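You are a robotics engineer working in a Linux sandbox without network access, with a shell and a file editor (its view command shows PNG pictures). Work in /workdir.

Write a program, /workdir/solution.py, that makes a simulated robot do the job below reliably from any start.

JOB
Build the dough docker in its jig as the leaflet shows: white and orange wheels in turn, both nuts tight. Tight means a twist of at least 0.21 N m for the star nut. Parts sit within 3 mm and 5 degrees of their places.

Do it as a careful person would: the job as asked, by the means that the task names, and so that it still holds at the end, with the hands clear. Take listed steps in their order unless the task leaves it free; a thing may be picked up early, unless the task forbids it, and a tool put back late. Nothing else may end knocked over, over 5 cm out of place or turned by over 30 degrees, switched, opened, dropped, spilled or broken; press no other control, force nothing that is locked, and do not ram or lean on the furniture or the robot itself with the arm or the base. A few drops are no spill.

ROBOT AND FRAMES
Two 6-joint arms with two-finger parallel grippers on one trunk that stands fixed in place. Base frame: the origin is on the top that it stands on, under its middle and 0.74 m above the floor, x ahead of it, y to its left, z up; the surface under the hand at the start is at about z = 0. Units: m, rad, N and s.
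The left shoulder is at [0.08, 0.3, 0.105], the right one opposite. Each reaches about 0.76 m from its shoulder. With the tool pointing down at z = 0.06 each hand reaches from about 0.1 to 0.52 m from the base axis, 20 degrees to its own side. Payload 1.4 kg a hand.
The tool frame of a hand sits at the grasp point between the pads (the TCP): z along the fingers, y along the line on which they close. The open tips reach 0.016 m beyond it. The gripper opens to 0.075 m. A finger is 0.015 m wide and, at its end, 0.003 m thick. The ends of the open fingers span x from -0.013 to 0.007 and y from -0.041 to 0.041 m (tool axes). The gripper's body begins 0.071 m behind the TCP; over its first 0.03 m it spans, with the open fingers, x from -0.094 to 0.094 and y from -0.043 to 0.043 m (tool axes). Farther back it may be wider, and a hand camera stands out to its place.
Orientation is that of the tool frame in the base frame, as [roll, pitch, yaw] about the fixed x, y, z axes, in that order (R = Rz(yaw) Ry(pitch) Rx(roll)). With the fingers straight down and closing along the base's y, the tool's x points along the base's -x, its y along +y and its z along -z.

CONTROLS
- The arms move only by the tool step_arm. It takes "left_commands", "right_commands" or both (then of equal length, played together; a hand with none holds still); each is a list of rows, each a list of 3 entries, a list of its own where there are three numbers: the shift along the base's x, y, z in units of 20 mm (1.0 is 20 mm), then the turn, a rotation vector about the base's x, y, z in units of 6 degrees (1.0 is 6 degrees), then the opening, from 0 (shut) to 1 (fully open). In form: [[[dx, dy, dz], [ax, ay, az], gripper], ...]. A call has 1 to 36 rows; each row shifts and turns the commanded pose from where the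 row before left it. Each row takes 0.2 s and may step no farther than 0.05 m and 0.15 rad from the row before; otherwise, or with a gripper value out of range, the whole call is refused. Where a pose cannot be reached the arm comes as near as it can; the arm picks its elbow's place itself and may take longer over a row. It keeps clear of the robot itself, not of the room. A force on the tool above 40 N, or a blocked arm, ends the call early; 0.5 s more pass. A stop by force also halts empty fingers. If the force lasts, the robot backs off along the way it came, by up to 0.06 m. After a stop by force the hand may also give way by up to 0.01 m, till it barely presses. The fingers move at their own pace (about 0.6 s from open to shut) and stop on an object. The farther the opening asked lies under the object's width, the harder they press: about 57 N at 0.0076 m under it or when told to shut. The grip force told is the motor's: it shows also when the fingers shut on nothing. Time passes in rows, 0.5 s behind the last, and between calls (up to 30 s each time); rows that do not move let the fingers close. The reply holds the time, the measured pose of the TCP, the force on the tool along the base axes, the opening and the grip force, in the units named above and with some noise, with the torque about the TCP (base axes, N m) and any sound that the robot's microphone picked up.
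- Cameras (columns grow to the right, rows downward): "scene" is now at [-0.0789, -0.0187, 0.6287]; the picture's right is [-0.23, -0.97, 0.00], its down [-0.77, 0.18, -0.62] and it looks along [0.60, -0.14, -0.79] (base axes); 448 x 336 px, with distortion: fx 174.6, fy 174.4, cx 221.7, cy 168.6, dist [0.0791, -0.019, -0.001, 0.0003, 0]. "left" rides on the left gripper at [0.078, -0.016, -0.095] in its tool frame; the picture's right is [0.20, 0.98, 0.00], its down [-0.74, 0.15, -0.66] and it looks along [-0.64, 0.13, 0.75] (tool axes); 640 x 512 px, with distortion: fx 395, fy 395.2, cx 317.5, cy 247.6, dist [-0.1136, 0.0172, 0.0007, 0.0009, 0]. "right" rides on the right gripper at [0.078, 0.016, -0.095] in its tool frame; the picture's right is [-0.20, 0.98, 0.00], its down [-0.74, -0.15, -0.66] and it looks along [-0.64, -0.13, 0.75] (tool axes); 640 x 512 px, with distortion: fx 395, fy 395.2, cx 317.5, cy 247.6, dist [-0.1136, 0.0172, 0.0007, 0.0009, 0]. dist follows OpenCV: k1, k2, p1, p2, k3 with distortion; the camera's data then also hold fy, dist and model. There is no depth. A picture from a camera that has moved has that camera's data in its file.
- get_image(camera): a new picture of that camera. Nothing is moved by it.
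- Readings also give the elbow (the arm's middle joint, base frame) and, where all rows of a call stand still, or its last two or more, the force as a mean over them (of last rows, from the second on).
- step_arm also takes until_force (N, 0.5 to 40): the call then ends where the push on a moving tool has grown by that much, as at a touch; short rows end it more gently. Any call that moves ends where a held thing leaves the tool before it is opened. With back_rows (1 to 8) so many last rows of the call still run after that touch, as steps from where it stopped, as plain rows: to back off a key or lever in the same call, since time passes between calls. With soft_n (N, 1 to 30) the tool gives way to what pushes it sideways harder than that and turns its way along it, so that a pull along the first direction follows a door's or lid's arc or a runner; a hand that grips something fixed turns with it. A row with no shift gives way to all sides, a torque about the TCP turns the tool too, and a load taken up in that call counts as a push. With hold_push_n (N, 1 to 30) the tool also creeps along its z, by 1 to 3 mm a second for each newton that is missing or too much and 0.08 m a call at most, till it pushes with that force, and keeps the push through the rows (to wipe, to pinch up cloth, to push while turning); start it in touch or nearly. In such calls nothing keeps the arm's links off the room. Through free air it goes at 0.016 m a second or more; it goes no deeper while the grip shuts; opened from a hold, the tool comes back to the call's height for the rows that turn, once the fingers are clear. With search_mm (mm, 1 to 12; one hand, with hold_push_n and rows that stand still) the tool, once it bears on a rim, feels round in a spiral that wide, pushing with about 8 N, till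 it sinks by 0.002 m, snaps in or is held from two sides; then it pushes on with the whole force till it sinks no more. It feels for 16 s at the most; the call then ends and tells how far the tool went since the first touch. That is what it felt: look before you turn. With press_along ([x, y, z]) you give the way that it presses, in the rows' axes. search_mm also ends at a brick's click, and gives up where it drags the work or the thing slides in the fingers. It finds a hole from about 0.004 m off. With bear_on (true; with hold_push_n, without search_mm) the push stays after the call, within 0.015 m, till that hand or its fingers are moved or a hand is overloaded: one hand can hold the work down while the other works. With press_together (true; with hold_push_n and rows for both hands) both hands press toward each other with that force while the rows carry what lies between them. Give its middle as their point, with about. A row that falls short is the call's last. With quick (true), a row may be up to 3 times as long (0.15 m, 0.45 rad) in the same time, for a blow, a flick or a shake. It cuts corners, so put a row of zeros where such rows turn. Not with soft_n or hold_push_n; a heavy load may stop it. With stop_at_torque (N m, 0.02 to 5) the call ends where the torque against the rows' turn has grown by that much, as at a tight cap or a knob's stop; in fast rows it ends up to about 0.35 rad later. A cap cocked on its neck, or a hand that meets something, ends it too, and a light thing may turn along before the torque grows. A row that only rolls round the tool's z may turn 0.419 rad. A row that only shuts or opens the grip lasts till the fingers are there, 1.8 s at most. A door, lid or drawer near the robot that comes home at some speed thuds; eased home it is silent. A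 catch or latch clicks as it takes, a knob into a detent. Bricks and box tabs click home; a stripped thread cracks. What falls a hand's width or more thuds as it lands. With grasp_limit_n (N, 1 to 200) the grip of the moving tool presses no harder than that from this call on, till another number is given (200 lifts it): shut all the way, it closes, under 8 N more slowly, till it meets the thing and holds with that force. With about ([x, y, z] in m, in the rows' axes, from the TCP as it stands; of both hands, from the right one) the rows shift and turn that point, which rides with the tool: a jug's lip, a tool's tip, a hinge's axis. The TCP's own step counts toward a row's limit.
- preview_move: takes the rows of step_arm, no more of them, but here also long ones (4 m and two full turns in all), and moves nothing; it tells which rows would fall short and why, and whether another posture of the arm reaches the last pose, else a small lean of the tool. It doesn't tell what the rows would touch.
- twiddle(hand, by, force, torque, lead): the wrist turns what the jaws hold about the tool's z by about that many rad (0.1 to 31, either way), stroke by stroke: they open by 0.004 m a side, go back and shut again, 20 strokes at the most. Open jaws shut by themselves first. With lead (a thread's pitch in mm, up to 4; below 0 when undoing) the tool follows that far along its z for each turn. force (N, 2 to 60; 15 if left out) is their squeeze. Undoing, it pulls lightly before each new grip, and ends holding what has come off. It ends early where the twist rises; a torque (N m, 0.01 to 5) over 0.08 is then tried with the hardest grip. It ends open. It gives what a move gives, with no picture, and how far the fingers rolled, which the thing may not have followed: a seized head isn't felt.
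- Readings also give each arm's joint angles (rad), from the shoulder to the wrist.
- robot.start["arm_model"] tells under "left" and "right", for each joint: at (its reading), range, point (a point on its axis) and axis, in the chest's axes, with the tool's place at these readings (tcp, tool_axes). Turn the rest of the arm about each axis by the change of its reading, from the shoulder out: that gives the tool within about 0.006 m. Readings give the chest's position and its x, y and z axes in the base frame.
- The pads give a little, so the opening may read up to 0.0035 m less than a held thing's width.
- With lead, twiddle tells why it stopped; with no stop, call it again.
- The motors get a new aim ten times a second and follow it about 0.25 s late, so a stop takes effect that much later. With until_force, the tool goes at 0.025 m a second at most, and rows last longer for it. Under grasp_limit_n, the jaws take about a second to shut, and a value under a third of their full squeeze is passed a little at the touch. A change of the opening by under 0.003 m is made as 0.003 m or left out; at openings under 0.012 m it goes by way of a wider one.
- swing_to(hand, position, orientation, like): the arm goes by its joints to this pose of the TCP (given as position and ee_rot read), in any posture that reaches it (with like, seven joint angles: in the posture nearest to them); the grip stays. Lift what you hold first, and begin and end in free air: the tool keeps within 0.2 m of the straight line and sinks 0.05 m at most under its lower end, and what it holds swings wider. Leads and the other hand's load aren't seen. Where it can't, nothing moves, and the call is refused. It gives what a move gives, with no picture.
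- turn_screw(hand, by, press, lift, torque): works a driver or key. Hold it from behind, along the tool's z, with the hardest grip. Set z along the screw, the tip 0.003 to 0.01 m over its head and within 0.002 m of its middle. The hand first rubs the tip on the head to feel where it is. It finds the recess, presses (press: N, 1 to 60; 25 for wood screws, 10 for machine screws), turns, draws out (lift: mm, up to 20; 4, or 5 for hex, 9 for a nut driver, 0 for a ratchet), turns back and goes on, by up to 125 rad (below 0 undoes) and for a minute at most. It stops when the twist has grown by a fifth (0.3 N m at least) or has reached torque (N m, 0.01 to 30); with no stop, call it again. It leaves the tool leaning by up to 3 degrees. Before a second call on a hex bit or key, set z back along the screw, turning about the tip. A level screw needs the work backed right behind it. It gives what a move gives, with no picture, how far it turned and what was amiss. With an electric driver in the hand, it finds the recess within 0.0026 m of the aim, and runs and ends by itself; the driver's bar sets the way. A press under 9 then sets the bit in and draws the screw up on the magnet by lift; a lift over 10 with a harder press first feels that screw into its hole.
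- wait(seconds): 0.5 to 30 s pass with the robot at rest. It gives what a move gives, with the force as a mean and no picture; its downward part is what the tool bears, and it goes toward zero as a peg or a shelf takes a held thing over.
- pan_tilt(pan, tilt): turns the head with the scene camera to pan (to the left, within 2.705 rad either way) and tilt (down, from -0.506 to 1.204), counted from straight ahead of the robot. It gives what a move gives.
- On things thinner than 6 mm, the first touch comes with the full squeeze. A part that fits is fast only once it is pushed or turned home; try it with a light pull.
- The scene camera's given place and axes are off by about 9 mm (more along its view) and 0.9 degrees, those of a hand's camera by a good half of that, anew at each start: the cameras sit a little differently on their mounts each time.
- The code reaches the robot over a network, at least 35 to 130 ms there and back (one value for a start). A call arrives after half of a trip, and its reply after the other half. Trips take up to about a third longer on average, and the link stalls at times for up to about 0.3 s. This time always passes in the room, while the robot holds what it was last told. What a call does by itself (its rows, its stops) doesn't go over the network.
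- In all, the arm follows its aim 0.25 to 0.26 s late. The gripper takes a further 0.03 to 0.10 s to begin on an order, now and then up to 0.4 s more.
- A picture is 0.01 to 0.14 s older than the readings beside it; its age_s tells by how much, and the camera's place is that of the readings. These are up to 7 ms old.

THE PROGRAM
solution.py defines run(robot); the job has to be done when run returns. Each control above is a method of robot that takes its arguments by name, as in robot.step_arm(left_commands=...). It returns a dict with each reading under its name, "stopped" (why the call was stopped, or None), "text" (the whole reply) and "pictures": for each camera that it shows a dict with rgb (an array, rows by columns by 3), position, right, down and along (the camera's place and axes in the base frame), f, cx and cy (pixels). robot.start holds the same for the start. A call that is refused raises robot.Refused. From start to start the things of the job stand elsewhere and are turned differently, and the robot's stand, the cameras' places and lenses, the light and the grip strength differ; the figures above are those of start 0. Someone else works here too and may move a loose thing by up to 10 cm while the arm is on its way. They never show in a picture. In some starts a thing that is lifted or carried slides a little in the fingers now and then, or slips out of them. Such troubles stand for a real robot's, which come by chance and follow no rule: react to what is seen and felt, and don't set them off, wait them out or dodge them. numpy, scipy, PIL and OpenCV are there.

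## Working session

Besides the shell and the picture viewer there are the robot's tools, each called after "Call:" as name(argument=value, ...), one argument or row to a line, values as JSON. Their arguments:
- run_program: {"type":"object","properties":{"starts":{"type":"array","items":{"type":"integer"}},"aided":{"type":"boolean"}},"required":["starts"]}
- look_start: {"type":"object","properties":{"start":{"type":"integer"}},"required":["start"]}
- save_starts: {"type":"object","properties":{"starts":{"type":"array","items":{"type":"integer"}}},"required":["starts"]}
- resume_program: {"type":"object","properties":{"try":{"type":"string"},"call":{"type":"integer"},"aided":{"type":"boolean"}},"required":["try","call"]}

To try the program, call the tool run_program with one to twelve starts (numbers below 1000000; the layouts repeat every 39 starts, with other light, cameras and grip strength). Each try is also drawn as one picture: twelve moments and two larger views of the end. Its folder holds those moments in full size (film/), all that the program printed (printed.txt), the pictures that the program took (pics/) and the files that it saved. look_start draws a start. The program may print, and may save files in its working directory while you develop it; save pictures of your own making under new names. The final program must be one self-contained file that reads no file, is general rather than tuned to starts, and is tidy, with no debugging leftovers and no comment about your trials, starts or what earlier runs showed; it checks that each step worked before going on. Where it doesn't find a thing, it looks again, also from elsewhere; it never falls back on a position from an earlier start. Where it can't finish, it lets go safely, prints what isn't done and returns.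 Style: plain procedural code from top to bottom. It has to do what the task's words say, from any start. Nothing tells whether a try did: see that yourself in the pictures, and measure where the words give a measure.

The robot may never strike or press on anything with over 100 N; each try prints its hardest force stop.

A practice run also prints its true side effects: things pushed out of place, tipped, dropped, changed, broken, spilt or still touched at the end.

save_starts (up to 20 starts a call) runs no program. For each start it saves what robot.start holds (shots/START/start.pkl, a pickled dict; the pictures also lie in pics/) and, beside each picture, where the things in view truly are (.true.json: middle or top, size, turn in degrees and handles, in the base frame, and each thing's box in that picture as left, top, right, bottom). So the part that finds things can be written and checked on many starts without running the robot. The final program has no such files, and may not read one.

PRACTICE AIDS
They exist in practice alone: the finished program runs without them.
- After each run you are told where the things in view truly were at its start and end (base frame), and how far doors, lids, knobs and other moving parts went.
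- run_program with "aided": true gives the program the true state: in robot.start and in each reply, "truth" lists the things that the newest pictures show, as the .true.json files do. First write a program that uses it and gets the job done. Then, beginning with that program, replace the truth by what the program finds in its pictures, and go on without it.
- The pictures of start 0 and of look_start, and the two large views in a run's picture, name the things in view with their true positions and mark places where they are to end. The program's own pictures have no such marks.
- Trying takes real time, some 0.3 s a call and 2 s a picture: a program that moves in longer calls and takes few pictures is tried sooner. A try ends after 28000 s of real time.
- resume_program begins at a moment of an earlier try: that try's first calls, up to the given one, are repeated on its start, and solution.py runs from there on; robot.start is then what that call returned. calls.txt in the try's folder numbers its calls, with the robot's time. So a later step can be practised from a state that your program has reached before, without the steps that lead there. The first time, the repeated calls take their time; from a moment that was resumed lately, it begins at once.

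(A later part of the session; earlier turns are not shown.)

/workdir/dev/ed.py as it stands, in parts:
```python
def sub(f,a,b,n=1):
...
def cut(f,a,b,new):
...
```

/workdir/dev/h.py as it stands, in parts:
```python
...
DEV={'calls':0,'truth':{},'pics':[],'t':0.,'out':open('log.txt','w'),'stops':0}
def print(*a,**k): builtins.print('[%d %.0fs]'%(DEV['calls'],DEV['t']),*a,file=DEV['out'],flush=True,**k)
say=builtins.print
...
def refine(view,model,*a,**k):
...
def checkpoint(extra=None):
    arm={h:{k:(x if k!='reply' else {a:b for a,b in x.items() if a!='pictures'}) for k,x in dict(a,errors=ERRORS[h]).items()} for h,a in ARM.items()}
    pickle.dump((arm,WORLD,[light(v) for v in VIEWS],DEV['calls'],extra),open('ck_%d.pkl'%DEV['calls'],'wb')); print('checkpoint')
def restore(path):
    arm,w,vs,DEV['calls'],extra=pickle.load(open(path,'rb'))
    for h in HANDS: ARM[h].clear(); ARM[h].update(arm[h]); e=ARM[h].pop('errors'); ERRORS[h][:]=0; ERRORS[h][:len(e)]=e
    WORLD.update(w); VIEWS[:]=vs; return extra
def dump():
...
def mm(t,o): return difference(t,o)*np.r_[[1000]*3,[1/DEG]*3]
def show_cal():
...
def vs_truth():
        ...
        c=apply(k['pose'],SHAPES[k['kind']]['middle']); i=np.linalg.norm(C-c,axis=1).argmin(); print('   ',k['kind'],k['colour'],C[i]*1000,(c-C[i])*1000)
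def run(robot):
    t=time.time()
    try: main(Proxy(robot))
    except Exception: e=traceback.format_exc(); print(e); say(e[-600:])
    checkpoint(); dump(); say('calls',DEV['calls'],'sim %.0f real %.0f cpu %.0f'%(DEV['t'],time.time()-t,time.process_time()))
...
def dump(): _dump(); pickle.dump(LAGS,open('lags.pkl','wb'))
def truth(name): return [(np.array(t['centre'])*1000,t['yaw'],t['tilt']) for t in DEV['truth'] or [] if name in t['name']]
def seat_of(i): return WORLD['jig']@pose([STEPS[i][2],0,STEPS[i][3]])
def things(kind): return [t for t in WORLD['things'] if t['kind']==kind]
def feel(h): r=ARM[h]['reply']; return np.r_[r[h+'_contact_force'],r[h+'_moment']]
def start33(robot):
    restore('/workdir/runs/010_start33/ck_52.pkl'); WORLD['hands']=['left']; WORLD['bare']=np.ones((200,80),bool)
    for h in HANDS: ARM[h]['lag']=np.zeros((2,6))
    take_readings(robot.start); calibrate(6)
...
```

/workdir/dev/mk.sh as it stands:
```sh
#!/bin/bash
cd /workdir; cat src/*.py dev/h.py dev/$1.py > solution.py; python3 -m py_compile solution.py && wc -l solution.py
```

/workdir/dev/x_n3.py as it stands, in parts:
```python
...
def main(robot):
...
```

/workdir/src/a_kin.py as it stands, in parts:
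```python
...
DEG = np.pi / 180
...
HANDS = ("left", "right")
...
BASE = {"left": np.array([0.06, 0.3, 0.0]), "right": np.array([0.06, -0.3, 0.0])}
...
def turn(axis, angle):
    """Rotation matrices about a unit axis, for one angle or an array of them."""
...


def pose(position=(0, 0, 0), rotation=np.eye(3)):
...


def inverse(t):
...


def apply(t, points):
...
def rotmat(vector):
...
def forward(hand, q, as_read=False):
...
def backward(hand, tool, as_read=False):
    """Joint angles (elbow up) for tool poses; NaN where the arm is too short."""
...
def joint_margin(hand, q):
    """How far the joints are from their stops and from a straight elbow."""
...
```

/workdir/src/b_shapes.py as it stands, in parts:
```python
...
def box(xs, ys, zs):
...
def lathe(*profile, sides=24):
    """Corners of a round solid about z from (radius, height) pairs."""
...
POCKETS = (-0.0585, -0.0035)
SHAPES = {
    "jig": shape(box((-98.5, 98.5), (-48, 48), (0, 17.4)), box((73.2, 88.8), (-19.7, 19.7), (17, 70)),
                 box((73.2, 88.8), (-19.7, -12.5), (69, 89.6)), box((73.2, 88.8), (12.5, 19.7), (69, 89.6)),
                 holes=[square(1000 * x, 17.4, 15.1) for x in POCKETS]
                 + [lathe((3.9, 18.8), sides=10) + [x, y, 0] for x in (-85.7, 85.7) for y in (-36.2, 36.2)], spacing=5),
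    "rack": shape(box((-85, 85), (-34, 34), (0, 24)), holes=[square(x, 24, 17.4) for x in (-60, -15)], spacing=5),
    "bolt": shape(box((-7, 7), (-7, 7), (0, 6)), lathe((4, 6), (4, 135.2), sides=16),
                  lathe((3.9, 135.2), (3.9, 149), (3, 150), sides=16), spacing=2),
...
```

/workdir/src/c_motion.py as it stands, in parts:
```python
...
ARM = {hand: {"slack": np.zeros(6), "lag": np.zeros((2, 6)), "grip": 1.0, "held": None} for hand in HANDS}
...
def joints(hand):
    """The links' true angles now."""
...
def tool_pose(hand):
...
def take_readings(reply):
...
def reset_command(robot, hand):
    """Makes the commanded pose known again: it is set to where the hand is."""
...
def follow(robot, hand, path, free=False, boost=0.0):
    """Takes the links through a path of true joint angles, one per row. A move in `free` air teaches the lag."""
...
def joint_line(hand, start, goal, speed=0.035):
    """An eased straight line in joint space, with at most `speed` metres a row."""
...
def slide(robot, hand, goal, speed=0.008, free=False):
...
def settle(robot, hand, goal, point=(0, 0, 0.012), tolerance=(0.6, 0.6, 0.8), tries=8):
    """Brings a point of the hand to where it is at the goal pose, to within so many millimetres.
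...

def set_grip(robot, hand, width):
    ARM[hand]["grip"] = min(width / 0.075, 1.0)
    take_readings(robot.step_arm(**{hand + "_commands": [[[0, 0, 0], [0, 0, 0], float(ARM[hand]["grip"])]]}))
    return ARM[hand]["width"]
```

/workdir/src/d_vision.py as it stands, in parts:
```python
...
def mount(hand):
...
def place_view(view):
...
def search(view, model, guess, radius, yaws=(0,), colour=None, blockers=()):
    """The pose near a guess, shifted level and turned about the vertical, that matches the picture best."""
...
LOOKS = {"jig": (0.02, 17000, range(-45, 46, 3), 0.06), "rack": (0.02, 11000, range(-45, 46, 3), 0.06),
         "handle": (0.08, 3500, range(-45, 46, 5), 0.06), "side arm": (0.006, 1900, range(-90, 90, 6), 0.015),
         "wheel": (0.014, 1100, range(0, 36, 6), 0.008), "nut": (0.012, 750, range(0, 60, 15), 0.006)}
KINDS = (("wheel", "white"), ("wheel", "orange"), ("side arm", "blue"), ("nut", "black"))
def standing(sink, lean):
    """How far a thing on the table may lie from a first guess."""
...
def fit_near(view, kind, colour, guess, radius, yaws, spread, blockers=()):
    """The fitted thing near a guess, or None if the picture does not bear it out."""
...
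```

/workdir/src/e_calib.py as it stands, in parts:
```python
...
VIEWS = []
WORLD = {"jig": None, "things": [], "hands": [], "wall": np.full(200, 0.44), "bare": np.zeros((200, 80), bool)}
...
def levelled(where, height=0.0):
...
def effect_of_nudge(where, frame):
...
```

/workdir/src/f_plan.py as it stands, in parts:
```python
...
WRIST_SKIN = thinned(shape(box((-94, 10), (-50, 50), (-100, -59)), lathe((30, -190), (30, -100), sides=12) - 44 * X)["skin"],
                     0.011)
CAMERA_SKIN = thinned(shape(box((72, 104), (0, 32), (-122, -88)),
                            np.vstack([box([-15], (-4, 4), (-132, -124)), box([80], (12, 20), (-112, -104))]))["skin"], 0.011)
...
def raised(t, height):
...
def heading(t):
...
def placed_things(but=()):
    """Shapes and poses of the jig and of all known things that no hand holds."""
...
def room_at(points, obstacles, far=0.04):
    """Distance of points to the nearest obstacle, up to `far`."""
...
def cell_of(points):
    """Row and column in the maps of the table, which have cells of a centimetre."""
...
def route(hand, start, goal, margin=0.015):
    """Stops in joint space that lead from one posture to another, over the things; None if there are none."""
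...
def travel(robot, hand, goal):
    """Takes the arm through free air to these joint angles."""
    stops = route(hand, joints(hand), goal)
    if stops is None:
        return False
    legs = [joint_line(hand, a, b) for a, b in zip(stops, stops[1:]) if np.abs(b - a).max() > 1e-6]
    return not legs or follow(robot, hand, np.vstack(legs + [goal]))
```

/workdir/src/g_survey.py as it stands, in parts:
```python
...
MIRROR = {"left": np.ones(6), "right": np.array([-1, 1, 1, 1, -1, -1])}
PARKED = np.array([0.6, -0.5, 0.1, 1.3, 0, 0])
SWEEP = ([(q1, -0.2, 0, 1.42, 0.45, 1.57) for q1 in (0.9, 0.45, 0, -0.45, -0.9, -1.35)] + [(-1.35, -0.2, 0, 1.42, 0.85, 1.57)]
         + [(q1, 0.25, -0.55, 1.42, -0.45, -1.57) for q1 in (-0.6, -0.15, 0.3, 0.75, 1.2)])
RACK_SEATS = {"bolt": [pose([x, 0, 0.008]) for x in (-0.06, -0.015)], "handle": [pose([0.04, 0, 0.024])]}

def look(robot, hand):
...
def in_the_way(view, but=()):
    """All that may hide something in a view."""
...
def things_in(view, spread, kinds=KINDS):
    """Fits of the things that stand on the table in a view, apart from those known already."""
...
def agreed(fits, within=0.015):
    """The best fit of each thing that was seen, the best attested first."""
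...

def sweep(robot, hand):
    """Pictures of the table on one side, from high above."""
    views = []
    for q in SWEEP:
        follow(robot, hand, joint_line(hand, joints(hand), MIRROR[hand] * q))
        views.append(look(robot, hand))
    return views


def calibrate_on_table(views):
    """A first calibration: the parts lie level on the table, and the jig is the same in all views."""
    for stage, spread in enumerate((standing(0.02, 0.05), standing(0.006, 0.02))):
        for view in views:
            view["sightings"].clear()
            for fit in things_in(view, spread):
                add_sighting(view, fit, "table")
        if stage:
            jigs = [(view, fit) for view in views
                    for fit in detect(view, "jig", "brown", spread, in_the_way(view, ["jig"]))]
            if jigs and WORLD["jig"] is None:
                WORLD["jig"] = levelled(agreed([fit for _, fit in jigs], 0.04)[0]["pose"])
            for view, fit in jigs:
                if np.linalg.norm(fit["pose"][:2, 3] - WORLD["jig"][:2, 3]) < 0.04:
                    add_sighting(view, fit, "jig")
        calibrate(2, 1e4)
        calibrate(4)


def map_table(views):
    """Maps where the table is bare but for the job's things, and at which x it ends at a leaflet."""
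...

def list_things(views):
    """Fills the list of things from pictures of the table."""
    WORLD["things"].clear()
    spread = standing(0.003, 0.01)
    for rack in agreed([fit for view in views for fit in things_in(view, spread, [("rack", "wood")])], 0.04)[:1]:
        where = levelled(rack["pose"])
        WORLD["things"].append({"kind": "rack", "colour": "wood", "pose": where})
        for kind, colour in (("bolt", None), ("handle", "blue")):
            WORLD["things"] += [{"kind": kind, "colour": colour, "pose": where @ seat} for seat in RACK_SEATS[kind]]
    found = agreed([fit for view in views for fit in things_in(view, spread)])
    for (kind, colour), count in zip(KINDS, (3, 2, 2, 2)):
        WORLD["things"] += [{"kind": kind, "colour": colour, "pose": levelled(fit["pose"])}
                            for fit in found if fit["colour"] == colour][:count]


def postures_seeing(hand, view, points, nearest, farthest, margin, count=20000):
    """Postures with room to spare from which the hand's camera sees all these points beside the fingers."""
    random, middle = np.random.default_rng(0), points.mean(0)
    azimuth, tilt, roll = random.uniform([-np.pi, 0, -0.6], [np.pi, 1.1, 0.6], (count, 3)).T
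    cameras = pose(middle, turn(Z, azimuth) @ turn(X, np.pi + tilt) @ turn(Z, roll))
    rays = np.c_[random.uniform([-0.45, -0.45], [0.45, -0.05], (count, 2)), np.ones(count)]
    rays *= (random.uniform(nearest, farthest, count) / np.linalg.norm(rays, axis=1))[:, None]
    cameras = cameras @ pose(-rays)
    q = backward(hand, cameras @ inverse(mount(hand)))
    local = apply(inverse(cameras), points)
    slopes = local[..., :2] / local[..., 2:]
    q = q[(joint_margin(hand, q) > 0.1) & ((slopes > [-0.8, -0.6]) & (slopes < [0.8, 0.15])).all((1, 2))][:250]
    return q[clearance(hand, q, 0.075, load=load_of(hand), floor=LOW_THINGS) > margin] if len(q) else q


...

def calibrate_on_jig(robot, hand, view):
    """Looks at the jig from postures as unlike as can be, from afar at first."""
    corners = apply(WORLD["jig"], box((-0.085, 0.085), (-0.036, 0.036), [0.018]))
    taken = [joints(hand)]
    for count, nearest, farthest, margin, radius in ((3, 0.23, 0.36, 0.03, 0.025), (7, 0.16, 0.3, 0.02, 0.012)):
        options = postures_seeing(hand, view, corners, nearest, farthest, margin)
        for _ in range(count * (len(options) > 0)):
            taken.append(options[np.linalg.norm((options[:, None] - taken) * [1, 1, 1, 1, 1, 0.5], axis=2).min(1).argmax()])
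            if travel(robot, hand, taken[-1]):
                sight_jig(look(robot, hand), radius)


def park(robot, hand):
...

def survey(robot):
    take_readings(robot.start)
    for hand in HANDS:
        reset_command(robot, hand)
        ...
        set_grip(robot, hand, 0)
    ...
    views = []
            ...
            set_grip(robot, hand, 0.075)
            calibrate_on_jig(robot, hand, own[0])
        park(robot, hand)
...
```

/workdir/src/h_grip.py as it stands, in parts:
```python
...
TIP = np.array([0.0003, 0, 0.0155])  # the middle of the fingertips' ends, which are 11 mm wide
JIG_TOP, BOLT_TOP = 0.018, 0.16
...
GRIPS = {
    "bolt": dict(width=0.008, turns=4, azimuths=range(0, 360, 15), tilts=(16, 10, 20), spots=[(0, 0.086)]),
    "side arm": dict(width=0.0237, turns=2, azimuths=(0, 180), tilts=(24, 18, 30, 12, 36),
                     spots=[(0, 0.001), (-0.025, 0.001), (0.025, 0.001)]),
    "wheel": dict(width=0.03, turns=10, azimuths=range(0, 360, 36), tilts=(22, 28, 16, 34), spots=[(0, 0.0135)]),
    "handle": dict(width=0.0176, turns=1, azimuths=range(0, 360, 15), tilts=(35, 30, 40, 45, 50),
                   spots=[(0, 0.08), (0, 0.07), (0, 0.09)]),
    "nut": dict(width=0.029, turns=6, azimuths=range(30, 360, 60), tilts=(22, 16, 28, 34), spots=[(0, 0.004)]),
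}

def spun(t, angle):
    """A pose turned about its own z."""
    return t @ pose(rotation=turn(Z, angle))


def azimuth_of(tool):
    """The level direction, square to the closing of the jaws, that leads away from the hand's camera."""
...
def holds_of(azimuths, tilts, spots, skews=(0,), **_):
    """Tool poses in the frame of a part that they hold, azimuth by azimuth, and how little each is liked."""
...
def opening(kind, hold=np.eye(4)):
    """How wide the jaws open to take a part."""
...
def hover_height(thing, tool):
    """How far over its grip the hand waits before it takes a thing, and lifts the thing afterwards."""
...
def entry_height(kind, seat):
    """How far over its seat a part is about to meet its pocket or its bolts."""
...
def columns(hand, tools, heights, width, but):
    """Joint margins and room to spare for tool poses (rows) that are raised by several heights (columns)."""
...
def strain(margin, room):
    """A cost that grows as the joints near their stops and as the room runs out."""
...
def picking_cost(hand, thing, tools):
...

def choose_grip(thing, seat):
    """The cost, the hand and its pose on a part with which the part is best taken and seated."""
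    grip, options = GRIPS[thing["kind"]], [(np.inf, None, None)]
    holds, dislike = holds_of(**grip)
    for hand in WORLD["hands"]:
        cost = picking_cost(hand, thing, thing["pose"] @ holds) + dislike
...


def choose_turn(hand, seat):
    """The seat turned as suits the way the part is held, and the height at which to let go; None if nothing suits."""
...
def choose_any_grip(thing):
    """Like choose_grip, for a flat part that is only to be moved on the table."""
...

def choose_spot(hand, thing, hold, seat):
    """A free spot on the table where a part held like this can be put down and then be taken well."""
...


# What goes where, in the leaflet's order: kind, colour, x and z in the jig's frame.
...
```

```bash
cd /workdir
cat dev/t27.py; sed -n 1,200p dev/mont.py
```

```text
exec(open('dev/ld.py').read())
L=pickle.load(open('dev/layouts.pkl','rb'))
def setup(s):
    l=L[s]; WORLD['jig']=l['jig'].copy(); WORLD['jig'][0,3]=min(WORLD['jig'][0,3],.385); T=WORLD['things']; T.clear(); WORLD['wall'][:]=0.7; WORLD['bare'][:]=True
    y=l['jig'][1,3]; WORLD['wall'][int((y+1-.2)*100):int((y+1+.2)*100)]=max(l['leaf']['centre'][0]-.09,max([t['centre'][0]+.03 for t in l['things'] if t['name'] in('side arm','pin wheel','star nut') and abs(t['centre'][1]-y)<.22])) if l['leaf'] else .545
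    WORLD['hands']=[h for h in HANDS if np.linalg.norm(WORLD['jig'][:3,3]-BASE[h])<.6]
    for h in HANDS: ARM[h]['motors']=MIRROR[h]*PARKED; ARM[h]['width']=.04
    B=sorted([t for t in l['things'] if t['name']=='long bolt'],key=lambda t:t['centre'][0]); R=pose([*B[0]['centre'][:2],0],turn(Z,(B[0]['yaw']+90)*DEG))@pose([.06,0,0])
    T.append(dict(kind='rack',colour='wood',pose=R))
    for k,c in(('bolt',None),('handle','blue')): T+=[dict(kind=k,colour=c,pose=R@x) for x in RACK_SEATS[k]]
    for t in l['things']:
        k={'side arm':'side arm','pin wheel':'wheel','star nut':'nut'}.get(t['name'])
        if k: T.append(dict(kind=k,colour=None,pose=pose([*t['centre'][:2],0],turn(Z,t['yaw']*DEG))))
if __name__=='__main__':
  for s in map(int,sys.argv[1:]) if sys.argv[1:] else range(39):
    setup(s); out=[]; t0=time.time()
    for kind,col,x,z in STEPS:
        seat=WORLD['jig']@pose([x,0,z]); c=[t for t in WORLD['things'] if t['kind']==kind and 'done' not in t]
        if not c: WORLD['things'].append(dict(kind=kind,pose=seat,done=1)); out.append('-'); continue
        t=min(c,key=lambda t:np.linalg.norm(t['pose'][:2,3]-seat[:2,3])) if kind!='bolt' else c[0]; cost,h,hold=choose_grip(t,seat); pre=''; tilt=lambda H:np.arcsin(H[2,0])/-DEG
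        if cost>25 and kind not in('bolt','handle'):
            c2,h2,hold2=choose_any_grip(t)
            if np.isfinite(c2):
                sp=choose_spot(h2,t,hold2,seat); pre='[%s%.0f,%.0f/%.0f%s]'%(h2[0],azimuth_of(hold2)/DEG,tilt(hold2),c2,'' if sp is not None else 'NOSPOT')
                if sp is not None: t['pose']=sp; cost,h,hold=choose_grip(t,seat)
        if np.isfinite(cost):
            t['in hand']=inverse(hold); ARM[h]['held']=t; r=choose_turn(h,seat); ARM[h]['held']=None
            out.append(pre+'%s%s%.0f/%.0f'%(kind[0],h[0].upper(),tilt(hold),cost)+('d%.0f'%(r[1]*1000) if r[1] else ''))
        else: out.append(pre+'%s!!!(%.2f %.2f %.0f)'%(kind[0],*t['pose'][:2,3],heading(t['pose'])/DEG))
        t['pose']=seat; t['done']=1
    print(s,'%.2f'%WORLD['jig'][1,3],' '.join(out),'%.0fs'%(time.time()-t0),flush=True)
import sys,cv2,numpy as np
# usage: mont.py out cols scale flip files...
out,cols,sc,flip=sys.argv[1],int(sys.argv[2]),float(sys.argv[3]),int(sys.argv[4])
ims=[]
for f in sys.argv[5:]:
    im=cv2.imread(f)
    if flip: im=im[::-1,::-1].copy()
    im=cv2.resize(im,None,fx=sc,fy=sc,interpolation=cv2.INTER_CUBIC if sc>1 else cv2.INTER_AREA)
    cv2.putText(im,'/'.join(f.split('/')[-3::2])[:-4],(3,14),0,0.45,(0,255,255),1); ims.append(im)
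H=max(i.shape[0] for i in ims);W=max(i.shape[1] for i in ims)
ims=[cv2.copyMakeBorder(i,0,H-i.shape[0],0,W-i.shape[1],cv2.BORDER_CONSTANT) for i in ims]
while len(ims)%cols: ims.append(np.zeros_like(ims[0]))
cv2.imwrite(out,np.vstack([np.hstack(ims[i:i+cols]) for i in range(0,len(ims),cols)]))
```

```bash
cd /workdir && python3 - <<'E'
import sys; sys.path.insert(0,'dev')
from ed import *
sub('src/b_shapes.py','box((-7, 7), (-7, 7), (0, 6)), lathe((4, 6),','box((-7, 7), (-7, 7), (0, 8)), lathe((4, 8),')
cut('src/c_motion.py','def set_grip(',None,'''def set_grip(robot, hand, width, force=200):
    """Opens the jaws to a width, or shuts them with at most this force."""
    ARM[hand]["grip"] = min(width / 0.075, 1.0)
    rows = {hand + "_commands": [[[0, 0, 0], [0, 0, 0], float(ARM[hand]["grip"])]]}
    take_readings(robot.step_arm(grasp_limit_n=force, **rows))
    return ARM[hand]["width"]
''')
sub('src/f_plan.py','''    stops = route(hand, joints(hand), goal)
''','''    stops = route(hand, joints(hand), goal) if joint_margin(hand, goal) > 0 else None
''')
# survey
cut('src/g_survey.py','def sweep(','def calibrate_on_table','''def sweep(robot, hand, shift=0.0):
    """Pictures of the table on one side, from high above."""
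    views = []
    for q in SWEEP:
        follow(robot, hand, joint_line(hand, joints(hand), MIRROR[hand] * (q + shift * np.eye(6)[0])))
        views.append(look(robot, hand))
    return views


''')
cut('src/g_survey.py','def list_things(','def postures_seeing','''def loose(kind, colour):
    return [thing for thing in WORLD["things"] if (thing["kind"], thing["colour"]) == (kind, colour) and "seat" not in thing]


def seated(kind):
    return [thing for thing in WORLD["things"] if thing["kind"] == kind and "seat" in thing]


def list_things(views):
    """Lists the loose things anew, from pictures of the table. True if no part is missing."""
    things = WORLD["things"]
    things[:] = [thing for thing in things if "seat" in thing]
    spread = standing(0.003, 0.01)
    racks = agreed([fit for view in views for fit in things_in(view, spread, [("rack", "wood")])], 0.04)
    for rack in racks[:1]:
        where = levelled(rack["pose"])
        things.append({"kind": "rack", "colour": "wood", "pose": where})
        things += [dict(slot, pose=where @ slot["slot"]) for slot in IN_RACK]
    found = agreed([fit for view in views for fit in things_in(view, spread)])
    for (kind, colour), count in zip(KINDS, (3, 2, 2, 2)):
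        count -= sum(thing["colour"] == colour for thing in seated(kind))
        things += [{"kind": kind, "colour": colour, "pose": levelled(fit["pose"])}
                   for fit in found if fit["colour"] == colour][:count]
    return len(things) == 13


''')
sub('src/g_survey.py','''RACK_SEATS = {"bolt": [pose([x, 0, 0.008]) for x in (-0.06, -0.015)], "handle": [pose([0.04, 0, 0.024])]}''','''IN_RACK = [{"kind": "bolt", "colour": None, "slot": pose([x, 0, 0.008])} for x in (-0.06, -0.015)] + [
    {"kind": "handle", "colour": "blue", "slot": pose([0.04, 0, 0.024])}]''')
sub('src/g_survey.py','def postures_seeing(hand, view, points,','def postures_seeing(hand, points,')
sub('src/g_survey.py','def calibrate_on_jig(robot, hand, view):','def calibrate_on_jig(robot, hand):')
sub('src/g_survey.py','postures_seeing(hand, view, corners,','postures_seeing(hand, corners,')
sub('src/g_survey.py','calibrate_on_jig(robot, hand, own[0])','calibrate_on_jig(robot, hand)')
cut('src/g_survey.py','def survey(robot):',None,'''def look_around(robot, shift):
    """Finds all loose things anew. While one is missing, it looks from other places too."""
    views = []
    for shift in (shift, shift + 0.22):
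        for hand in WORLD["hands"]:
            if all([park(robot, other) for other in WORLD["hands"]]):
                set_grip(robot, hand, 0)
                views += sweep(robot, hand, shift)
        if list_things(views):
            break
    if views:
        map_table(views)


def survey(robot):
    """Calibrates the arms that can reach the jig and finds the things."""
    take_readings(robot.start)
    for hand in HANDS:
        reset_command(robot, hand)
        follow(robot, hand, joint_line(hand, joints(hand), joints(hand) - [0, 0.5, 0, 0, 0, 0]))
        set_grip(robot, hand, 0)
        follow(robot, hand, joint_line(hand, joints(hand), MIRROR[hand] * PARKED))
    views = []
    for hand in HANDS:
        if WORLD["jig"] is not None and np.linalg.norm(WORLD["jig"][:3, 3] - BASE[hand]) > 0.6:
            continue
        own = sweep(robot, hand)
        views += own
        WORLD["things"].clear()
        calibrate_on_table(own)
        list_things(views)
        map_table(views)
        WORLD["hands"].append(hand)
        if WORLD["jig"] is not None:
            set_grip(robot, hand, 0.075)
            calibrate_on_jig(robot, hand)
        park(robot, hand)
    for view in views:
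        place_view(view)
    complete = list_things(views)
    map_table(views)
    if not complete:
        look_around(robot, -0.11)
''')
# grips
sub('src/h_grip.py','tilts=(22, 16, 28, 34), spots=[(0, 0.004)]','tilts=(22, 16, 28, 34), spots=[(0, 0.004)]')
sub('src/h_grip.py','''"nut": dict(width=0.029,''','''"nut": dict(width=0.03,''')
sub('src/h_grip.py','''def choose_grip(thing, seat):
    """The cost, the hand and its pose on a part with which the part is best taken and seated."""
    grip, options = GRIPS[thing["kind"]], [(np.inf, None, None)]
    holds, dislike = holds_of(**grip)
''','''def choose_grip(thing, seat, attempt=0):
    """The cost, the hand and its pose on a part with which the part is best taken and seated.

    Later attempts come to other choices among the good ones.
    """
    grip, options = GRIPS[thing["kind"]], [(np.inf, None, None)]
    holds, dislike = holds_of(**grip)
    dislike = dislike + 2 * attempt * np.random.default_rng(attempt).random(len(holds))
''')
cut('src/h_grip.py','def choose_spot(',None,'''def cost_beside_stack(thing):
    """The cost of taking a part when the docker stands in the jig."""
    things = WORLD["things"]
    WORLD["things"] = things + [{"kind": step[0], "pose": seat_of(step)} for step in STEPS[:-1]]
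    holds, dislike = holds_of(**GRIPS[thing["kind"]])
    cost = min((picking_cost(hand, thing, thing["pose"] @ holds) + dislike).min() for hand in WORLD["hands"])
    WORLD["things"] = things
    return cost


def choose_spot(hand, thing, hold):
    """A free spot on the table where a part held like this can be put down and then be taken well."""
    x, y = np.meshgrid(np.arange(0.1, 0.44, 0.02), np.arange(-0.6, 0.7, 0.02))
    spots = np.c_[x.ravel(), y.ravel(), 0 * x.ravel()]
    gaps = room_at(spots, placed_things([thing]), 0.1)
    free = (gaps > 0.05) & (cv2.erode(WORLD["bare"].astype(np.uint8), np.ones((11, 11)))[cell_of(spots)] > 0)
    ahead, place = spots - BASE[hand], thing["pose"]
    cost = np.abs(np.linalg.norm(ahead, axis=1) - 0.27) - 2 * gaps + 0.2 * np.linalg.norm(spots - place[:3, 3], axis=1)
    best = (np.inf, None)
    for i in np.flatnonzero(free)[cost[free].argsort()][:60:3]:
        thing["pose"] = pose(spots[i], turn(Z, np.arctan2(ahead[i, 1], ahead[i, 0]) - azimuth_of(hold)))
        total = picking_cost(hand, thing, (thing["pose"] @ hold)[None])[0]
        total += cost_beside_stack(thing) if np.isfinite(total) else 0
        best = min(best, (total, thing["pose"]), key=lambda option: option[0])
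        if total < 8:
            break
    thing["pose"] = place
    return best[1]
''')
sub('src/h_grip.py','''

def spun(t, angle):''','''# What goes where, in the leaflet's order: kind, colour, x and z in the jig's frame.
STEPS = ([("bolt", None, x, 0.01) for x in POCKETS[::-1]] + [("side arm", "blue", np.mean(POCKETS), 0.018)]
         + [("wheel", ("white", "orange")[i % 2], POCKETS[0], 0.026 + 0.022 * i) for i in range(5)]
         + [("handle", "blue", POCKETS[1], 0.026), ("side arm", "blue", np.mean(POCKETS), 0.138)]
         + [("nut", "black", x, 0.146) for x in POCKETS[::-1]])


def seat_of(step):
    return WORLD["jig"] @ pose([step[2], 0, step[3]])


def spun(t, angle):''')
E
cat > src/i_take.py <<'E'


# ---------------------------------------------------------------- taking parts

def fit_thread(view, bolt, radius):
    """A standing bolt's pose, from the bright thread at its tip."""
    model, blockers = SHAPES["thread"], in_the_way(view, [bolt])
    where = search(view, model, bolt["pose"], radius, [0], None, blockers)
    spread = np.diag([0.0004, 0.0004, 0.0007, radius / 0.15, radius / 0.15, 0.001])
    fit = None if where is None else refine(view, model, where, bolt["pose"], spread, blockers, 2.5)
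    return fit if fit and fit["score"] > 0.5 else None


def locate(view, thing, radius=0.012):
    """Finds a loose thing anew, near its known place."""
    kind = thing["kind"]
    if kind == "bolt":
        fit = fit_thread(view, thing, radius)
    else:
        fit = fit_near(view, kind, thing["colour"], thing["pose"], radius, np.arange(-12, 13, 4) * DEG,
                       standing(0.0015, 0.02 if kind == "handle" else 0.008), in_the_way(view, [thing]))
    print("located", kind, fit and (round(float(fit["score"]), 2), mm(thing["pose"], fit["pose"])))  # DEV
    if fit:
        thing["pose"] = fit["pose"]
    return fit is not None


def upright(thing, height):
    """A thing's pose, set level without moving the point at this height on its axis."""
    point = apply(thing["pose"], height * Z)
    return pose(point - height * Z, turn(Z, heading(thing["pose"])))


def holding(hand):
    """Whether the jaws still have their part."""
    arm = ARM[hand]
    if arm["held"] is not None and arm["width"] < 0.5 * GRIPS[arm["held"]["kind"]]["width"]:
        print("The", arm["held"]["kind"], "has slipped out of the fingers.")
        arm["held"] = None
    return arm["held"] is not None


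def held_pose(hand):
    return tool_pose(hand) @ ARM[hand]["held"]["in hand"]


def carrying(hand, where):
    """The tool pose that has the held part at this pose."""
    return where @ inverse(ARM[hand]["held"]["in hand"])


def locate_in_hand(view):
    """Finds how the held part lies between the fingers, where it may have slid or swung."""
    if not holding(view["hand"]):
        return False
    thing = ARM[view["hand"]]["held"]
    model, blockers, expected = SHAPES[thing["kind"]], in_the_way(view, [thing]), view["tool"] @ thing["in hand"]
    pads = inverse(thing["in hand"]) @ pose(TIP)
    fits = []
    for doubt, swing, sink in [(1, 0, 0)] + [(3, swing, sink) for swing in (0, -6, 6, -12, 12) for sink in (0, 0.003, 0.006)]:
        spread = effect_of_nudge(np.eye(4), pads) * [0.002 * doubt, 0.0005, 0.002 * doubt, 0.012, 0.05 * doubt, 0.012]
        start = raised(expected @ pads @ pose(rotation=turn(Y, swing * DEG)) @ inverse(pads), -sink)
        if doubt > 1:
            start = search(view, model, start, 0.008, np.arange(-8, 9, 4) * DEG, thing["colour"], blockers)
        fit = None if start is None else refine(view, model, start, expected, np.c_[spread, 0.1 * np.eye(6)[5]], blockers, 5)
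        fits.append((fit["score"] + 0.04 * (doubt == 1), fit["pose"]) if fit else (0, None))
        if fits[0][0] > 0.8:
            break
    score, where = max(fits, key=lambda fit: fit[0])
    print("in hand %.2f %.2f" % (fits[0][0], score), where is not None and mm(expected, where))  # DEV
    if score > 0.4:
        thing["in hand"] = inverse(view["tool"]) @ where
    return score > 0.4


def use_only(robot, hand):
    """Gets the other arm out of the way."""
    return all(park(robot, other) for other in WORLD["hands"] if other != hand)


def lift_height(thing):
    """How far a thing goes straight up or down at its place on the table or in the rack."""
    return {"bolt": 0.03, "handle": 0.06}.get(thing["kind"], 0.025)


def take(robot, hand, thing, hold):
    """Picks a thing up with the hand at this pose on it. False if it is not there or does not come along."""
    kind, arm, height = thing["kind"], ARM[hand], apply(hold, TIP)[2]
    if not use_only(robot, hand):
        return False
    set_grip(robot, hand, opening(kind, hold))
    goal = upright(thing, height) @ hold
    for _ in range(3):
        expected, hover = goal, hover_height(thing, goal)
        if not travel(robot, hand, backward(hand, raised(goal, hover))) or not locate(look(robot, hand), thing):
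            return False
        goal = upright(thing, height) @ hold
        if np.linalg.norm(goal[:3, 3] - expected[:3, 3]) < 0.005:
            break
    there = slide(robot, hand, raised(goal, hover - 0.004), free=True) and slide(robot, hand, raised(goal, 0.002), free=True)
    if there:
        settle(robot, hand, goal, TIP, (1.2, 1.2, 0.7), 4)
    print("at grip", mm(goal, tool_pose(hand)))  # DEV
    if not there or abs(set_grip(robot, hand, 0) + 0.001 - GRIPS[kind]["width"]) > 0.004:
        set_grip(robot, hand, opening(kind, hold))
        slide(robot, hand, raised(goal, hover))
        return False
    thing["in hand"] = inverse(tool_pose(hand)) @ thing["pose"]
    thing["in hand"][1, 3] -= apply(thing["in hand"], height * Z)[1]
    arm["held"] = thing
    slide(robot, hand, raised(goal, lift_height(thing)))
    IN_RACK[:] = [slot for slot in IN_RACK if slot["slot"] is not thing.get("slot")]
    return locate_in_hand(look(robot, hand))


def let_go(robot, hand, where, top=0.0):
    """Opens the jaws and lifts them over the part, which is then at this pose, and over the height `top`."""
    thing = ARM[hand]["held"]
    set_grip(robot, hand, opening(thing["kind"], inverse(thing["in hand"])))
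    ARM[hand]["held"], thing["pose"] = None, where
    tool = tool_pose(hand)
    slide(robot, hand, raised(tool, max(hover_height(thing, tool), top + 0.016 - apply(tool, TIP)[2])), free=True)


def put_down(robot, hand, where):
    """Sets the held part on the table or back in the rack."""
    thing = ARM[hand]["held"]
    if travel(robot, hand, backward(hand, carrying(hand, raised(where, lift_height(thing))))) and holding(hand):
        slide(robot, hand, carrying(hand, raised(where, -0.001)), 0.004)
        let_go(robot, hand, where)
        if "slot" in thing:
            IN_RACK.append({key: thing[key] for key in ("kind", "colour", "slot")})
        return True
    return False


def move_aside(robot, thing):
    """Moves a flat part that lies awkwardly to a spot where it can be taken well."""
    cost, hand, hold = choose_any_grip(thing)
    spot = choose_spot(hand, thing, hold) if np.isfinite(cost) else None
    print("move aside", thing["kind"], thing["pose"][:2, 3], cost, hand, spot is not None and spot[:2, 3])  # DEV
    return spot is not None and take(robot, hand, thing, hold) and put_down(robot, hand, spot)
E
cat > src/j_seat.py <<'E'


# ---------------------------------------------------------------- putting parts in their places

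BOLT_TIP = 0.15 * Z
NUT_CATCHES = 0.0077  # how far over its seat a nut sinks onto the thread


def seat_bolt(robot, hand, seat):
    """Leans the bolt so that a corner of its head dips into the pocket, slides that corner home and rights the bolt."""
    bolt, pocket = ARM[hand]["held"], seat
    corner = -np.sign(bolt["in hand"][0, :3] + 0.3 * bolt["in hand"][1, :3]) * [1, 1, 0] / np.sqrt(2)

    def leaning(shift, height, lean):
        return carrying(hand, pocket @ pose(shift * corner + height * Z, rotmat(lean * DEG * np.cross(Z, corner))))

    for start in (-0.0035, -0.0055, -0.002, -0.0075):
        slide(robot, hand, leaning(start, 0.016, 6), 0.004, free=True)
        view = look(robot, hand)
        if not locate_in_hand(view):
            return False
        spread = np.diag([0.001] * 3 + [0.004] * 3)
        jig = refine(view, SHAPES["jig"], WORLD["jig"], WORLD["jig"], spread, in_the_way(view, ["jig"]), 5)
        if jig and jig["score"] > 0.6:
            pocket = pose(apply(jig["pose"] @ inverse(WORLD["jig"]), seat[:3, 3]), seat[:3, :3])
        print("pocket", jig and jig["score"], mm(seat, pocket))  # DEV
        settle(robot, hand, leaning(start, 0.0105, 6), bolt["in hand"][:3, 3], (0.7, 0.7, 1), 3)
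        slide(robot, hand, leaning(start, 0.004, 6), 0.002)
        slide(robot, hand, leaning(0.004, 0.003, 6), 0.001)
        slide(robot, hand, leaning(0, -0.002, 0), 0.0015)
        if not holding(hand):
            return False
        print("bolt in", mm(pocket, held_pose(hand)), feel(hand))  # DEV
        if held_pose(hand)[2, 3] < pocket[2, 3] + 0.004:
            return True
        slide(robot, hand, raised(tool_pose(hand), 0.006), 0.003)
    return False


def sight_line(view, bolt, radius):
    """A list of the camera's place and the direction in which it sees a bolt's tip; empty if it does not."""
    fit, eye = fit_thread(view, bolt, radius), view["camera"][:3, 3]
    ray = fit and apply(fit["pose"], BOLT_TIP) - eye
    return [(eye, ray / np.linalg.norm(ray))] if fit else []


def meeting_point(lines, guess, spread):
    """The point nearest to lines of sight and to a guess, which is good to `spread` along x, y and z."""
    normal, pull = np.diag(np.array(spread) ** -2.0), np.zeros(3)
    for eye, ray in lines:
        across = (np.eye(3) - np.outer(ray, ray)) / 0.0004 ** 2
        normal, pull = normal + across, pull + across @ (eye - guess)
    return guess + np.linalg.solve(normal, pull)


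def bolts_for(kind, seat):
    """The seated bolts that pass through a part at this seat."""
    reach = 0.035 if kind == "side arm" else 0.015
    return [bolt for bolt in seated("bolt") if np.linalg.norm(bolt["seat"][:2, 3] - seat[:2, 3]) < reach]


def on_tips(seat, tips):
    """The seat, lifted to the tips of its bolts and shifted and turned to where they are."""
    span = (tips[0] - tips[-1]) @ seat[:3, :3]
    return pose(tips.mean(0), seat[:3, :3] @ turn(Z, np.arctan(span[1] / (span[0] + 1e-9))))


def thread_on(robot, hand, seat, drop):
    """Sets a part on the tips of its bolts and takes it down them, to `drop` above its seat.

    The camera tells least about the distance to a tip, so further tries aim nearer and farther.
    """
    thing = ARM[hand]["held"]
    bolts = bolts_for(thing["kind"], seat)
    tips = np.array([apply(bolt["pose"], BOLT_TIP) for bolt in bolts])
    for attempt, farther in enumerate((0, 0.002, -0.002, 0.004, -0.004)):
        slide(robot, hand, carrying(hand, raised(on_tips(seat, tips), 0.015)), 0.004, free=True)
        view = look(robot, hand)
        if not locate_in_hand(view):
            return False
        spread = (0.003, 0.003, 0.0003) if attempt else (0.001, 0.001, 0.001)
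        shifts = [meeting_point(lines, tip, spread) - tip
                  for bolt, tip in zip(bolts, tips) for lines in [sight_line(view, bolt, 0.008)] if lines]
        print("tips", np.array(shifts) * 1000)  # DEV
        tips = tips + (shifts or 0)
        entry = pose(farther * turn(Z, azimuth_of(view["tool"])) @ X) @ on_tips(seat, tips)
        slide(robot, hand, carrying(hand, raised(entry, 0.005)), 0.003, free=True)
        settle(robot, hand, carrying(hand, raised(entry, 0.003)), thing["in hand"][:3, 3], (0.6, 0.6, 1.2), 4)
        print("over", mm(entry, held_pose(hand)), aim_error(robot, hand, bolts))  # DEV
        slide(robot, hand, carrying(hand, raised(entry, -0.007)), 0.002)
        if not holding(hand):
            return False
        print("entered", mm(entry, held_pose(hand)), feel(hand))  # DEV
        if held_pose(hand)[2, 3] < entry[2, 3] - 0.0038:
            if thing["kind"] != "nut":
                slide(robot, hand, carrying(hand, raised(seat, drop)), 0.005)
            return holding(hand)
        slide(robot, hand, raised(tool_pose(hand), 0.008), 0.003)
    return False


def mount_part(robot, hand, seat):
    """Carries the held part to its seat and lets go of it there."""
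    thing, choice = ARM[hand]["held"], choose_turn(hand, seat)
    if choice is None:
        return
    kind, (seat, drop) = thing["kind"], choice
    if travel(robot, hand, backward(hand, carrying(hand, raised(seat, entry_height(kind, seat) + 0.016)))):
        if seat_bolt(robot, hand, seat) if kind == "bolt" else thread_on(robot, hand, seat, drop):
            let_go(robot, hand, raised(seat, NUT_CATCHES * (kind == "nut")), BOLT_TOP)


def views_of_stack(robot, hand, points, count):
    """Yields pictures of these points from different sides."""
    options, rays = postures_seeing(hand, points, 0.17, 0.27, 0.02), []
    if len(options):
        lines = points.mean(0) - (forward(hand, options) @ mount(hand))[:, :3, 3]
        lines /= np.linalg.norm(lines, axis=1)[:, None]
    for _ in range(count * (len(options) > 0)):
        alike = np.max([np.abs(lines[:, 2] + 0.7)] + [np.abs(lines @ ray) for ray in rays], axis=0)
        best = (alike + 0.08 * np.linalg.norm(options - joints(hand), axis=1)).argmin()
        rays.append(lines[best])
        if travel(robot, hand, options[best]):
            yield look(robot, hand)


def inspect(robot, hand, thing, seat):
    """Whether a part is seen at its seat. It also finds where the bolts' tips now are."""
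    kind, seen = thing["kind"], False
    bolts = seated("bolt") + [thing] * (kind == "bolt")
    thing["pose"] = spun(seat, (heading(thing["pose"]) - heading(seat)) * (kind in ("wheel", "nut")))
    tips = [apply(bolt.get("seat", seat), BOLT_TIP) for bolt in bolts]
    points = np.vstack(tips + [apply(seat, box((-0.025, 0.025), (-0.025, 0.025), [0.015 if kind != "bolt" else 0.14]))])
    lines = [[] for _ in bolts]
    for number, view in enumerate(views_of_stack(robot, hand, points, 4)):
        for bolt, own in zip(bolts, lines):
            own += sight_line(view, bolt, 0.01)
        if kind == "bolt":
            miss = meeting_point(lines[-1], tips[-1], (0.01, 0.01, 0.01)) - tips[-1]
            seen = len(lines[-1]) > 1 and abs(miss[2]) < 0.004 and np.linalg.norm(miss) < 0.008
            print("inspect bolt", len(lines[-1]), miss * 1000)  # DEV
        else:
            yaws = np.array(LOOKS[kind][2] if kind in ("wheel", "nut") else (-3, 0, 3)) * DEG
            fit = fit_near(view, kind, thing["colour"], thing["pose"], 0.005, yaws, standing(0.002, 0.03),
                           in_the_way(view, [thing]))
            print("inspect", kind, fit and (round(float(fit["score"]), 2), mm(seat, fit["pose"])))  # DEV
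            if fit and (np.abs(fit["pose"][:3, 3] - seat[:3, 3]) < [0.005, 0.005, 0.003]).all():
                thing["pose"], seen = fit["pose"], True
        if seen and number > 0:
            break
    for bolt, own, tip in zip(bolts, lines, tips):
        lean = (meeting_point(own, tip, (0.004, 0.004, 0.002)) - tip) / BOLT_TIP[2]
        print("lean", len(own), lean * 150)  # DEV
        bolt["pose"] = pose(tip - BOLT_TIP, rotmat(np.cross(Z, lean)) @ bolt.get("seat", seat)[:3, :3])
    return seen
E
cat > src/k_nut.py <<'E'


# ---------------------------------------------------------------- tightening the nuts
# The wrist cannot point straight down at this height, so the tilted hand swings round the bolt.

STROKE, PITCH = 120 * DEG, 0.00125
TIGHT = 0.37  # N m over the wrist's own friction


def plan_strokes(nut):
    """The hand, its pose on the nut and the azimuth from which a stroke goes best."""
    azimuths, options = np.arange(36) * 10 * DEG, []
    for hand in WORLD["hands"]:
        for hold in holds_of([0], (22, 18, 26, 30), GRIPS["nut"]["spots"])[0]:
            tools = pose(nut["seat"][:3, 3], turn(Z, azimuths)) @ hold
            margin, room = columns(hand, tools, np.array([[0, NUT_CATCHES, 0.035]]), opening("nut"), [nut])
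            cost = strain(margin.min(1), np.minimum(room.min(1) + 0.005, 0.008))
            cost = np.max([np.roll(cost, i) for i in range(13)], axis=0)
            options.append((cost.min() + 0.02 * len(options), hand, hold, azimuths[cost.argmin()]))
    return min(options, key=lambda option: option[0])


def swing(robot, hand, hold, start, end, centre, sink=0.0):
    """Swings the hand round the vertical through a point. It gives the twist that is then felt, clockwise."""
    share = np.linspace(0, 1, int(abs(end - start) / 0.14) + 2)[1:]
    poses = pose(centre - np.outer(share, sink * Z), turn(Z, start + share * (end - start)))
    follow(robot, hand, backward(hand, poses @ hold))
    return ARM[hand]["reply"][hand + "_moment"][2]


def tighten(robot, nut, height):
    """Runs a nut down from this height over its seat with a grip that slips, then twists it tight with a firm one."""
    cost, hand, hold, first = plan_strokes(nut)
    centre, last = nut["seat"][:3, 3] + height * Z, first - STROKE
    print("strokes", cost, hand, first / DEG, np.arcsin(hold[2, 0]) / -DEG)  # DEV
    if not np.isfinite(cost) or not use_only(robot, hand):
        return False
    set_grip(robot, hand, 0.044)
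    start = pose(centre, turn(Z, first)) @ hold
    if not travel(robot, hand, backward(hand, raised(start, 0.035 - height))) or not slide(robot, hand, start):
        return False
    stops = np.linspace(first, last, 5)
    friction = np.mean([swing(robot, hand, hold, a, b, centre) for a, b in zip(stops, stops[1:])])
    azimuth, flat, stiff, tight = last, heading(nut["pose"]) + 30 * DEG, height == 0, False
    for _ in range(40):
        if stiff:
            nut["pose"][:3, 3] = centre
            fit = fit_near(look(robot, hand), "nut", "black", nut["pose"], 0.005, np.arange(0, 60, 10) * DEG,
                           standing(0.002, 0.02), [])
            print("nut", fit and (fit["score"], mm(nut["seat"], fit["pose"])))  # DEV
            flat = heading(fit["pose"]) + 30 * DEG if fit else flat
        aligned = first - (first - flat + 1e-6) % (60 * DEG)
        swing(robot, hand, hold, azimuth, aligned, centre)
        if set_grip(robot, hand, 0, 200 if stiff else 14) < 0.02:
            break
        if stiff:
            for azimuth in np.arange(aligned, last, -4 * DEG)[1:]:
                twist = swing(robot, hand, hold, azimuth + 4 * DEG, azimuth, centre) - friction
                print("  firm %.0f %.2f" % (azimuth / DEG, twist), ARM[hand]["width"])  # DEV
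                tight = twist > TIGHT
                if tight:
                    break
        else:
            azimuth, twist = last, swing(robot, hand, hold, aligned, last, centre, 0.0015) - friction
            print("stroke %.2f" % twist, "%.2f" % friction, ARM[hand]["width"], ARM[hand]["reply"][hand + "_finger_force"])  # DEV
        set_grip(robot, hand, 0.044)
        if tight:
            break
        centre[2] = max(centre[2] - PITCH * (aligned - azimuth) / (2 * np.pi), nut["seat"][2, 3])
        flat, stiff = azimuth, twist > 0.12
    set_grip(robot, hand, 0.044)
    slide(robot, hand, raised(tool_pose(hand), 0.035))
    return tight and inspect(robot, hand, nut, nut["seat"])
E
cat > src/l_run.py <<'E'


# ---------------------------------------------------------------- the job

AWKWARD = 15  # a flat part that costs more than this to take is first moved aside


def put_back(robot):
    for hand in HANDS:
        if holding(hand):
            put_down(robot, hand, ARM[hand]["held"]["pose"])


def clear_way(robot):
    """Moves aside the parts that would be hard to take once the docker stands in the jig."""
    for kind, colour in KINDS:
        for thing in loose(kind, colour):
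            if cost_beside_stack(thing) > AWKWARD and not move_aside(robot, thing):
                put_back(robot)


def add_part(robot, step, attempt):
    """Takes a part, puts it in its seat and looks whether it is there."""
    kind, colour, seat = *step[:2], seat_of(step)
    for may_move in (True, False):
        options = [(*choose_grip(thing, seat, attempt), thing) for thing in loose(kind, colour)]
        cost, hand, hold, thing = min(options, key=lambda option: option[0], default=(np.inf, None, None, None))
        if not may_move or cost < 2 * AWKWARD or thing is None or "slot" in thing:
            break
        if not move_aside(robot, thing):
            put_back(robot)
    print("STEP", kind, colour, attempt, "cost %.1f" % cost, hand, hand and (azimuth_of(hold) // DEG, np.arcsin(np.linalg.norm(hold[:2, 2])) // DEG))  # DEV
    if not np.isfinite(cost) or not take(robot, hand, thing, hold):
        return False
    mount_part(robot, hand, seat)
    if holding(hand) or not inspect(robot, hand, thing, raised(seat, NUT_CATCHES * (kind == "nut"))):
        return False
    thing["seat"] = seat
    return True


def build(robot, first=0):
    """Gives the number of steps that are done."""
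    for number, step in list(enumerate(STEPS))[first:]:
        checkpoint(number)  # DEV
        for attempt in range(5):
            if add_part(robot, step, attempt):
                break
            put_back(robot)
            if any(map(holding, HANDS)):
                return number
            look_around(robot, 0.07 * attempt)
        else:
            return number
        if step[0] == "nut":
            nut = min(seated("nut"), key=lambda nut: np.linalg.norm(nut["seat"] - seat_of(step)))
            checkpoint(number)  # DEV
            if not tighten(robot, nut, NUT_CATCHES):
                return number
    return len(STEPS)


def run(robot):
    survey(robot)
    vs_truth(); show_cal()  # DEV
    clear_way(robot)
    done = build(robot)
    if done == len(STEPS):
        print(tighten(robot, min(seated("nut"), key=lambda nut: np.linalg.norm(nut["seat"] - seat_of(STEPS[-2]))), 0))
    for hand in WORLD["hands"]:
        park(robot, hand)
    say("done", done)  # DEV
E
python3 - <<'E'
import sys; sys.path.insert(0,'dev')
from ed import *
cut('dev/h.py','def seat_of(i)','def things(','')
cut('dev/h.py','def start33(',None,'''def aim_error(robot,h,bolts):
    if not robot.start.get('truth') and not DEV['truth']: return ''
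    look(robot,h); p=held_pose(h); k=ARM[h]['held']['kind']; c=apply(p,SHAPES[k]['middle'])
    T=[t for t in DEV['truth'] or [] if k in t['name']]; B=[t for t in DEV['truth'] or [] if 'long bolt' in t['name']]
    if not T or not B: return 'no truth'
    t=min(T,key=lambda t:np.linalg.norm(t['centre']-c)); off=(c-p[:3,3])[:2]
    B=[min(B,key=lambda t:np.linalg.norm(t['centre'][:2]-b['seat'][:2,3])) for b in bolts]
    e=(np.array(t['centre'][:2])-off-np.mean([b['centre'][:2] for b in B],0))@turn(Z,azimuth_of(tool_pose(h)))[:2,:2]
    return 'true along/across',e*1000,'z',(t['centre'][2]-c[2])*1000//0.1/10
''')
sub('dev/h.py','def run(robot):','job=run\ndef main(robot): job(robot)\ndef run(robot):')
sub('dev/h.py','pickle.dump((arm,WORLD,','WORLD["rack"]=IN_RACK; pickle.dump((arm,WORLD,')
sub('dev/h.py','WORLD.update(w); VIEWS','WORLD.update(w); IN_RACK[:]=w.get("rack",[]); VIEWS')
E
echo > dev/x_all.py; dev/mk.sh x_all; cat > dev/t33.py <<'E'
exec(open('dev/ld.py').read())
for q in SWEEP+[PARKED]:
    t=forward('left',np.array(q)); print(apply(t,TIP), apply(t,np.vstack([WRIST_SKIN,CAMERA_SKIN*[1,-1,1]]))[:,2].min())
E
python3 dev/t33.py
```

```text
1753 solution.py
[0.14 0.59 0.27] 0.2733796782834293
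[0.25 0.52 0.27] 0.2733796782834293
[0.33 0.42 0.27] 0.2733796782834293
[0.36 0.29 0.27] 0.2733796782834293
[0.32 0.16 0.27] 0.2733796782834293
[0.24 0.06 0.27] 0.2733796782834293
[0.28 0.09 0.32] 0.2827457382827358
[ 0.32 -0.02  0.29] 0.2955842213957318
[0.43 0.12 0.29] 0.2955842213957318
[0.47 0.3  0.29] 0.2955842213957318
[0.43 0.48 0.29] 0.2955842213957318
[0.31 0.63 0.29] 0.2955842213957318
[0.24 0.42 0.26] 0.27605398620452676
```

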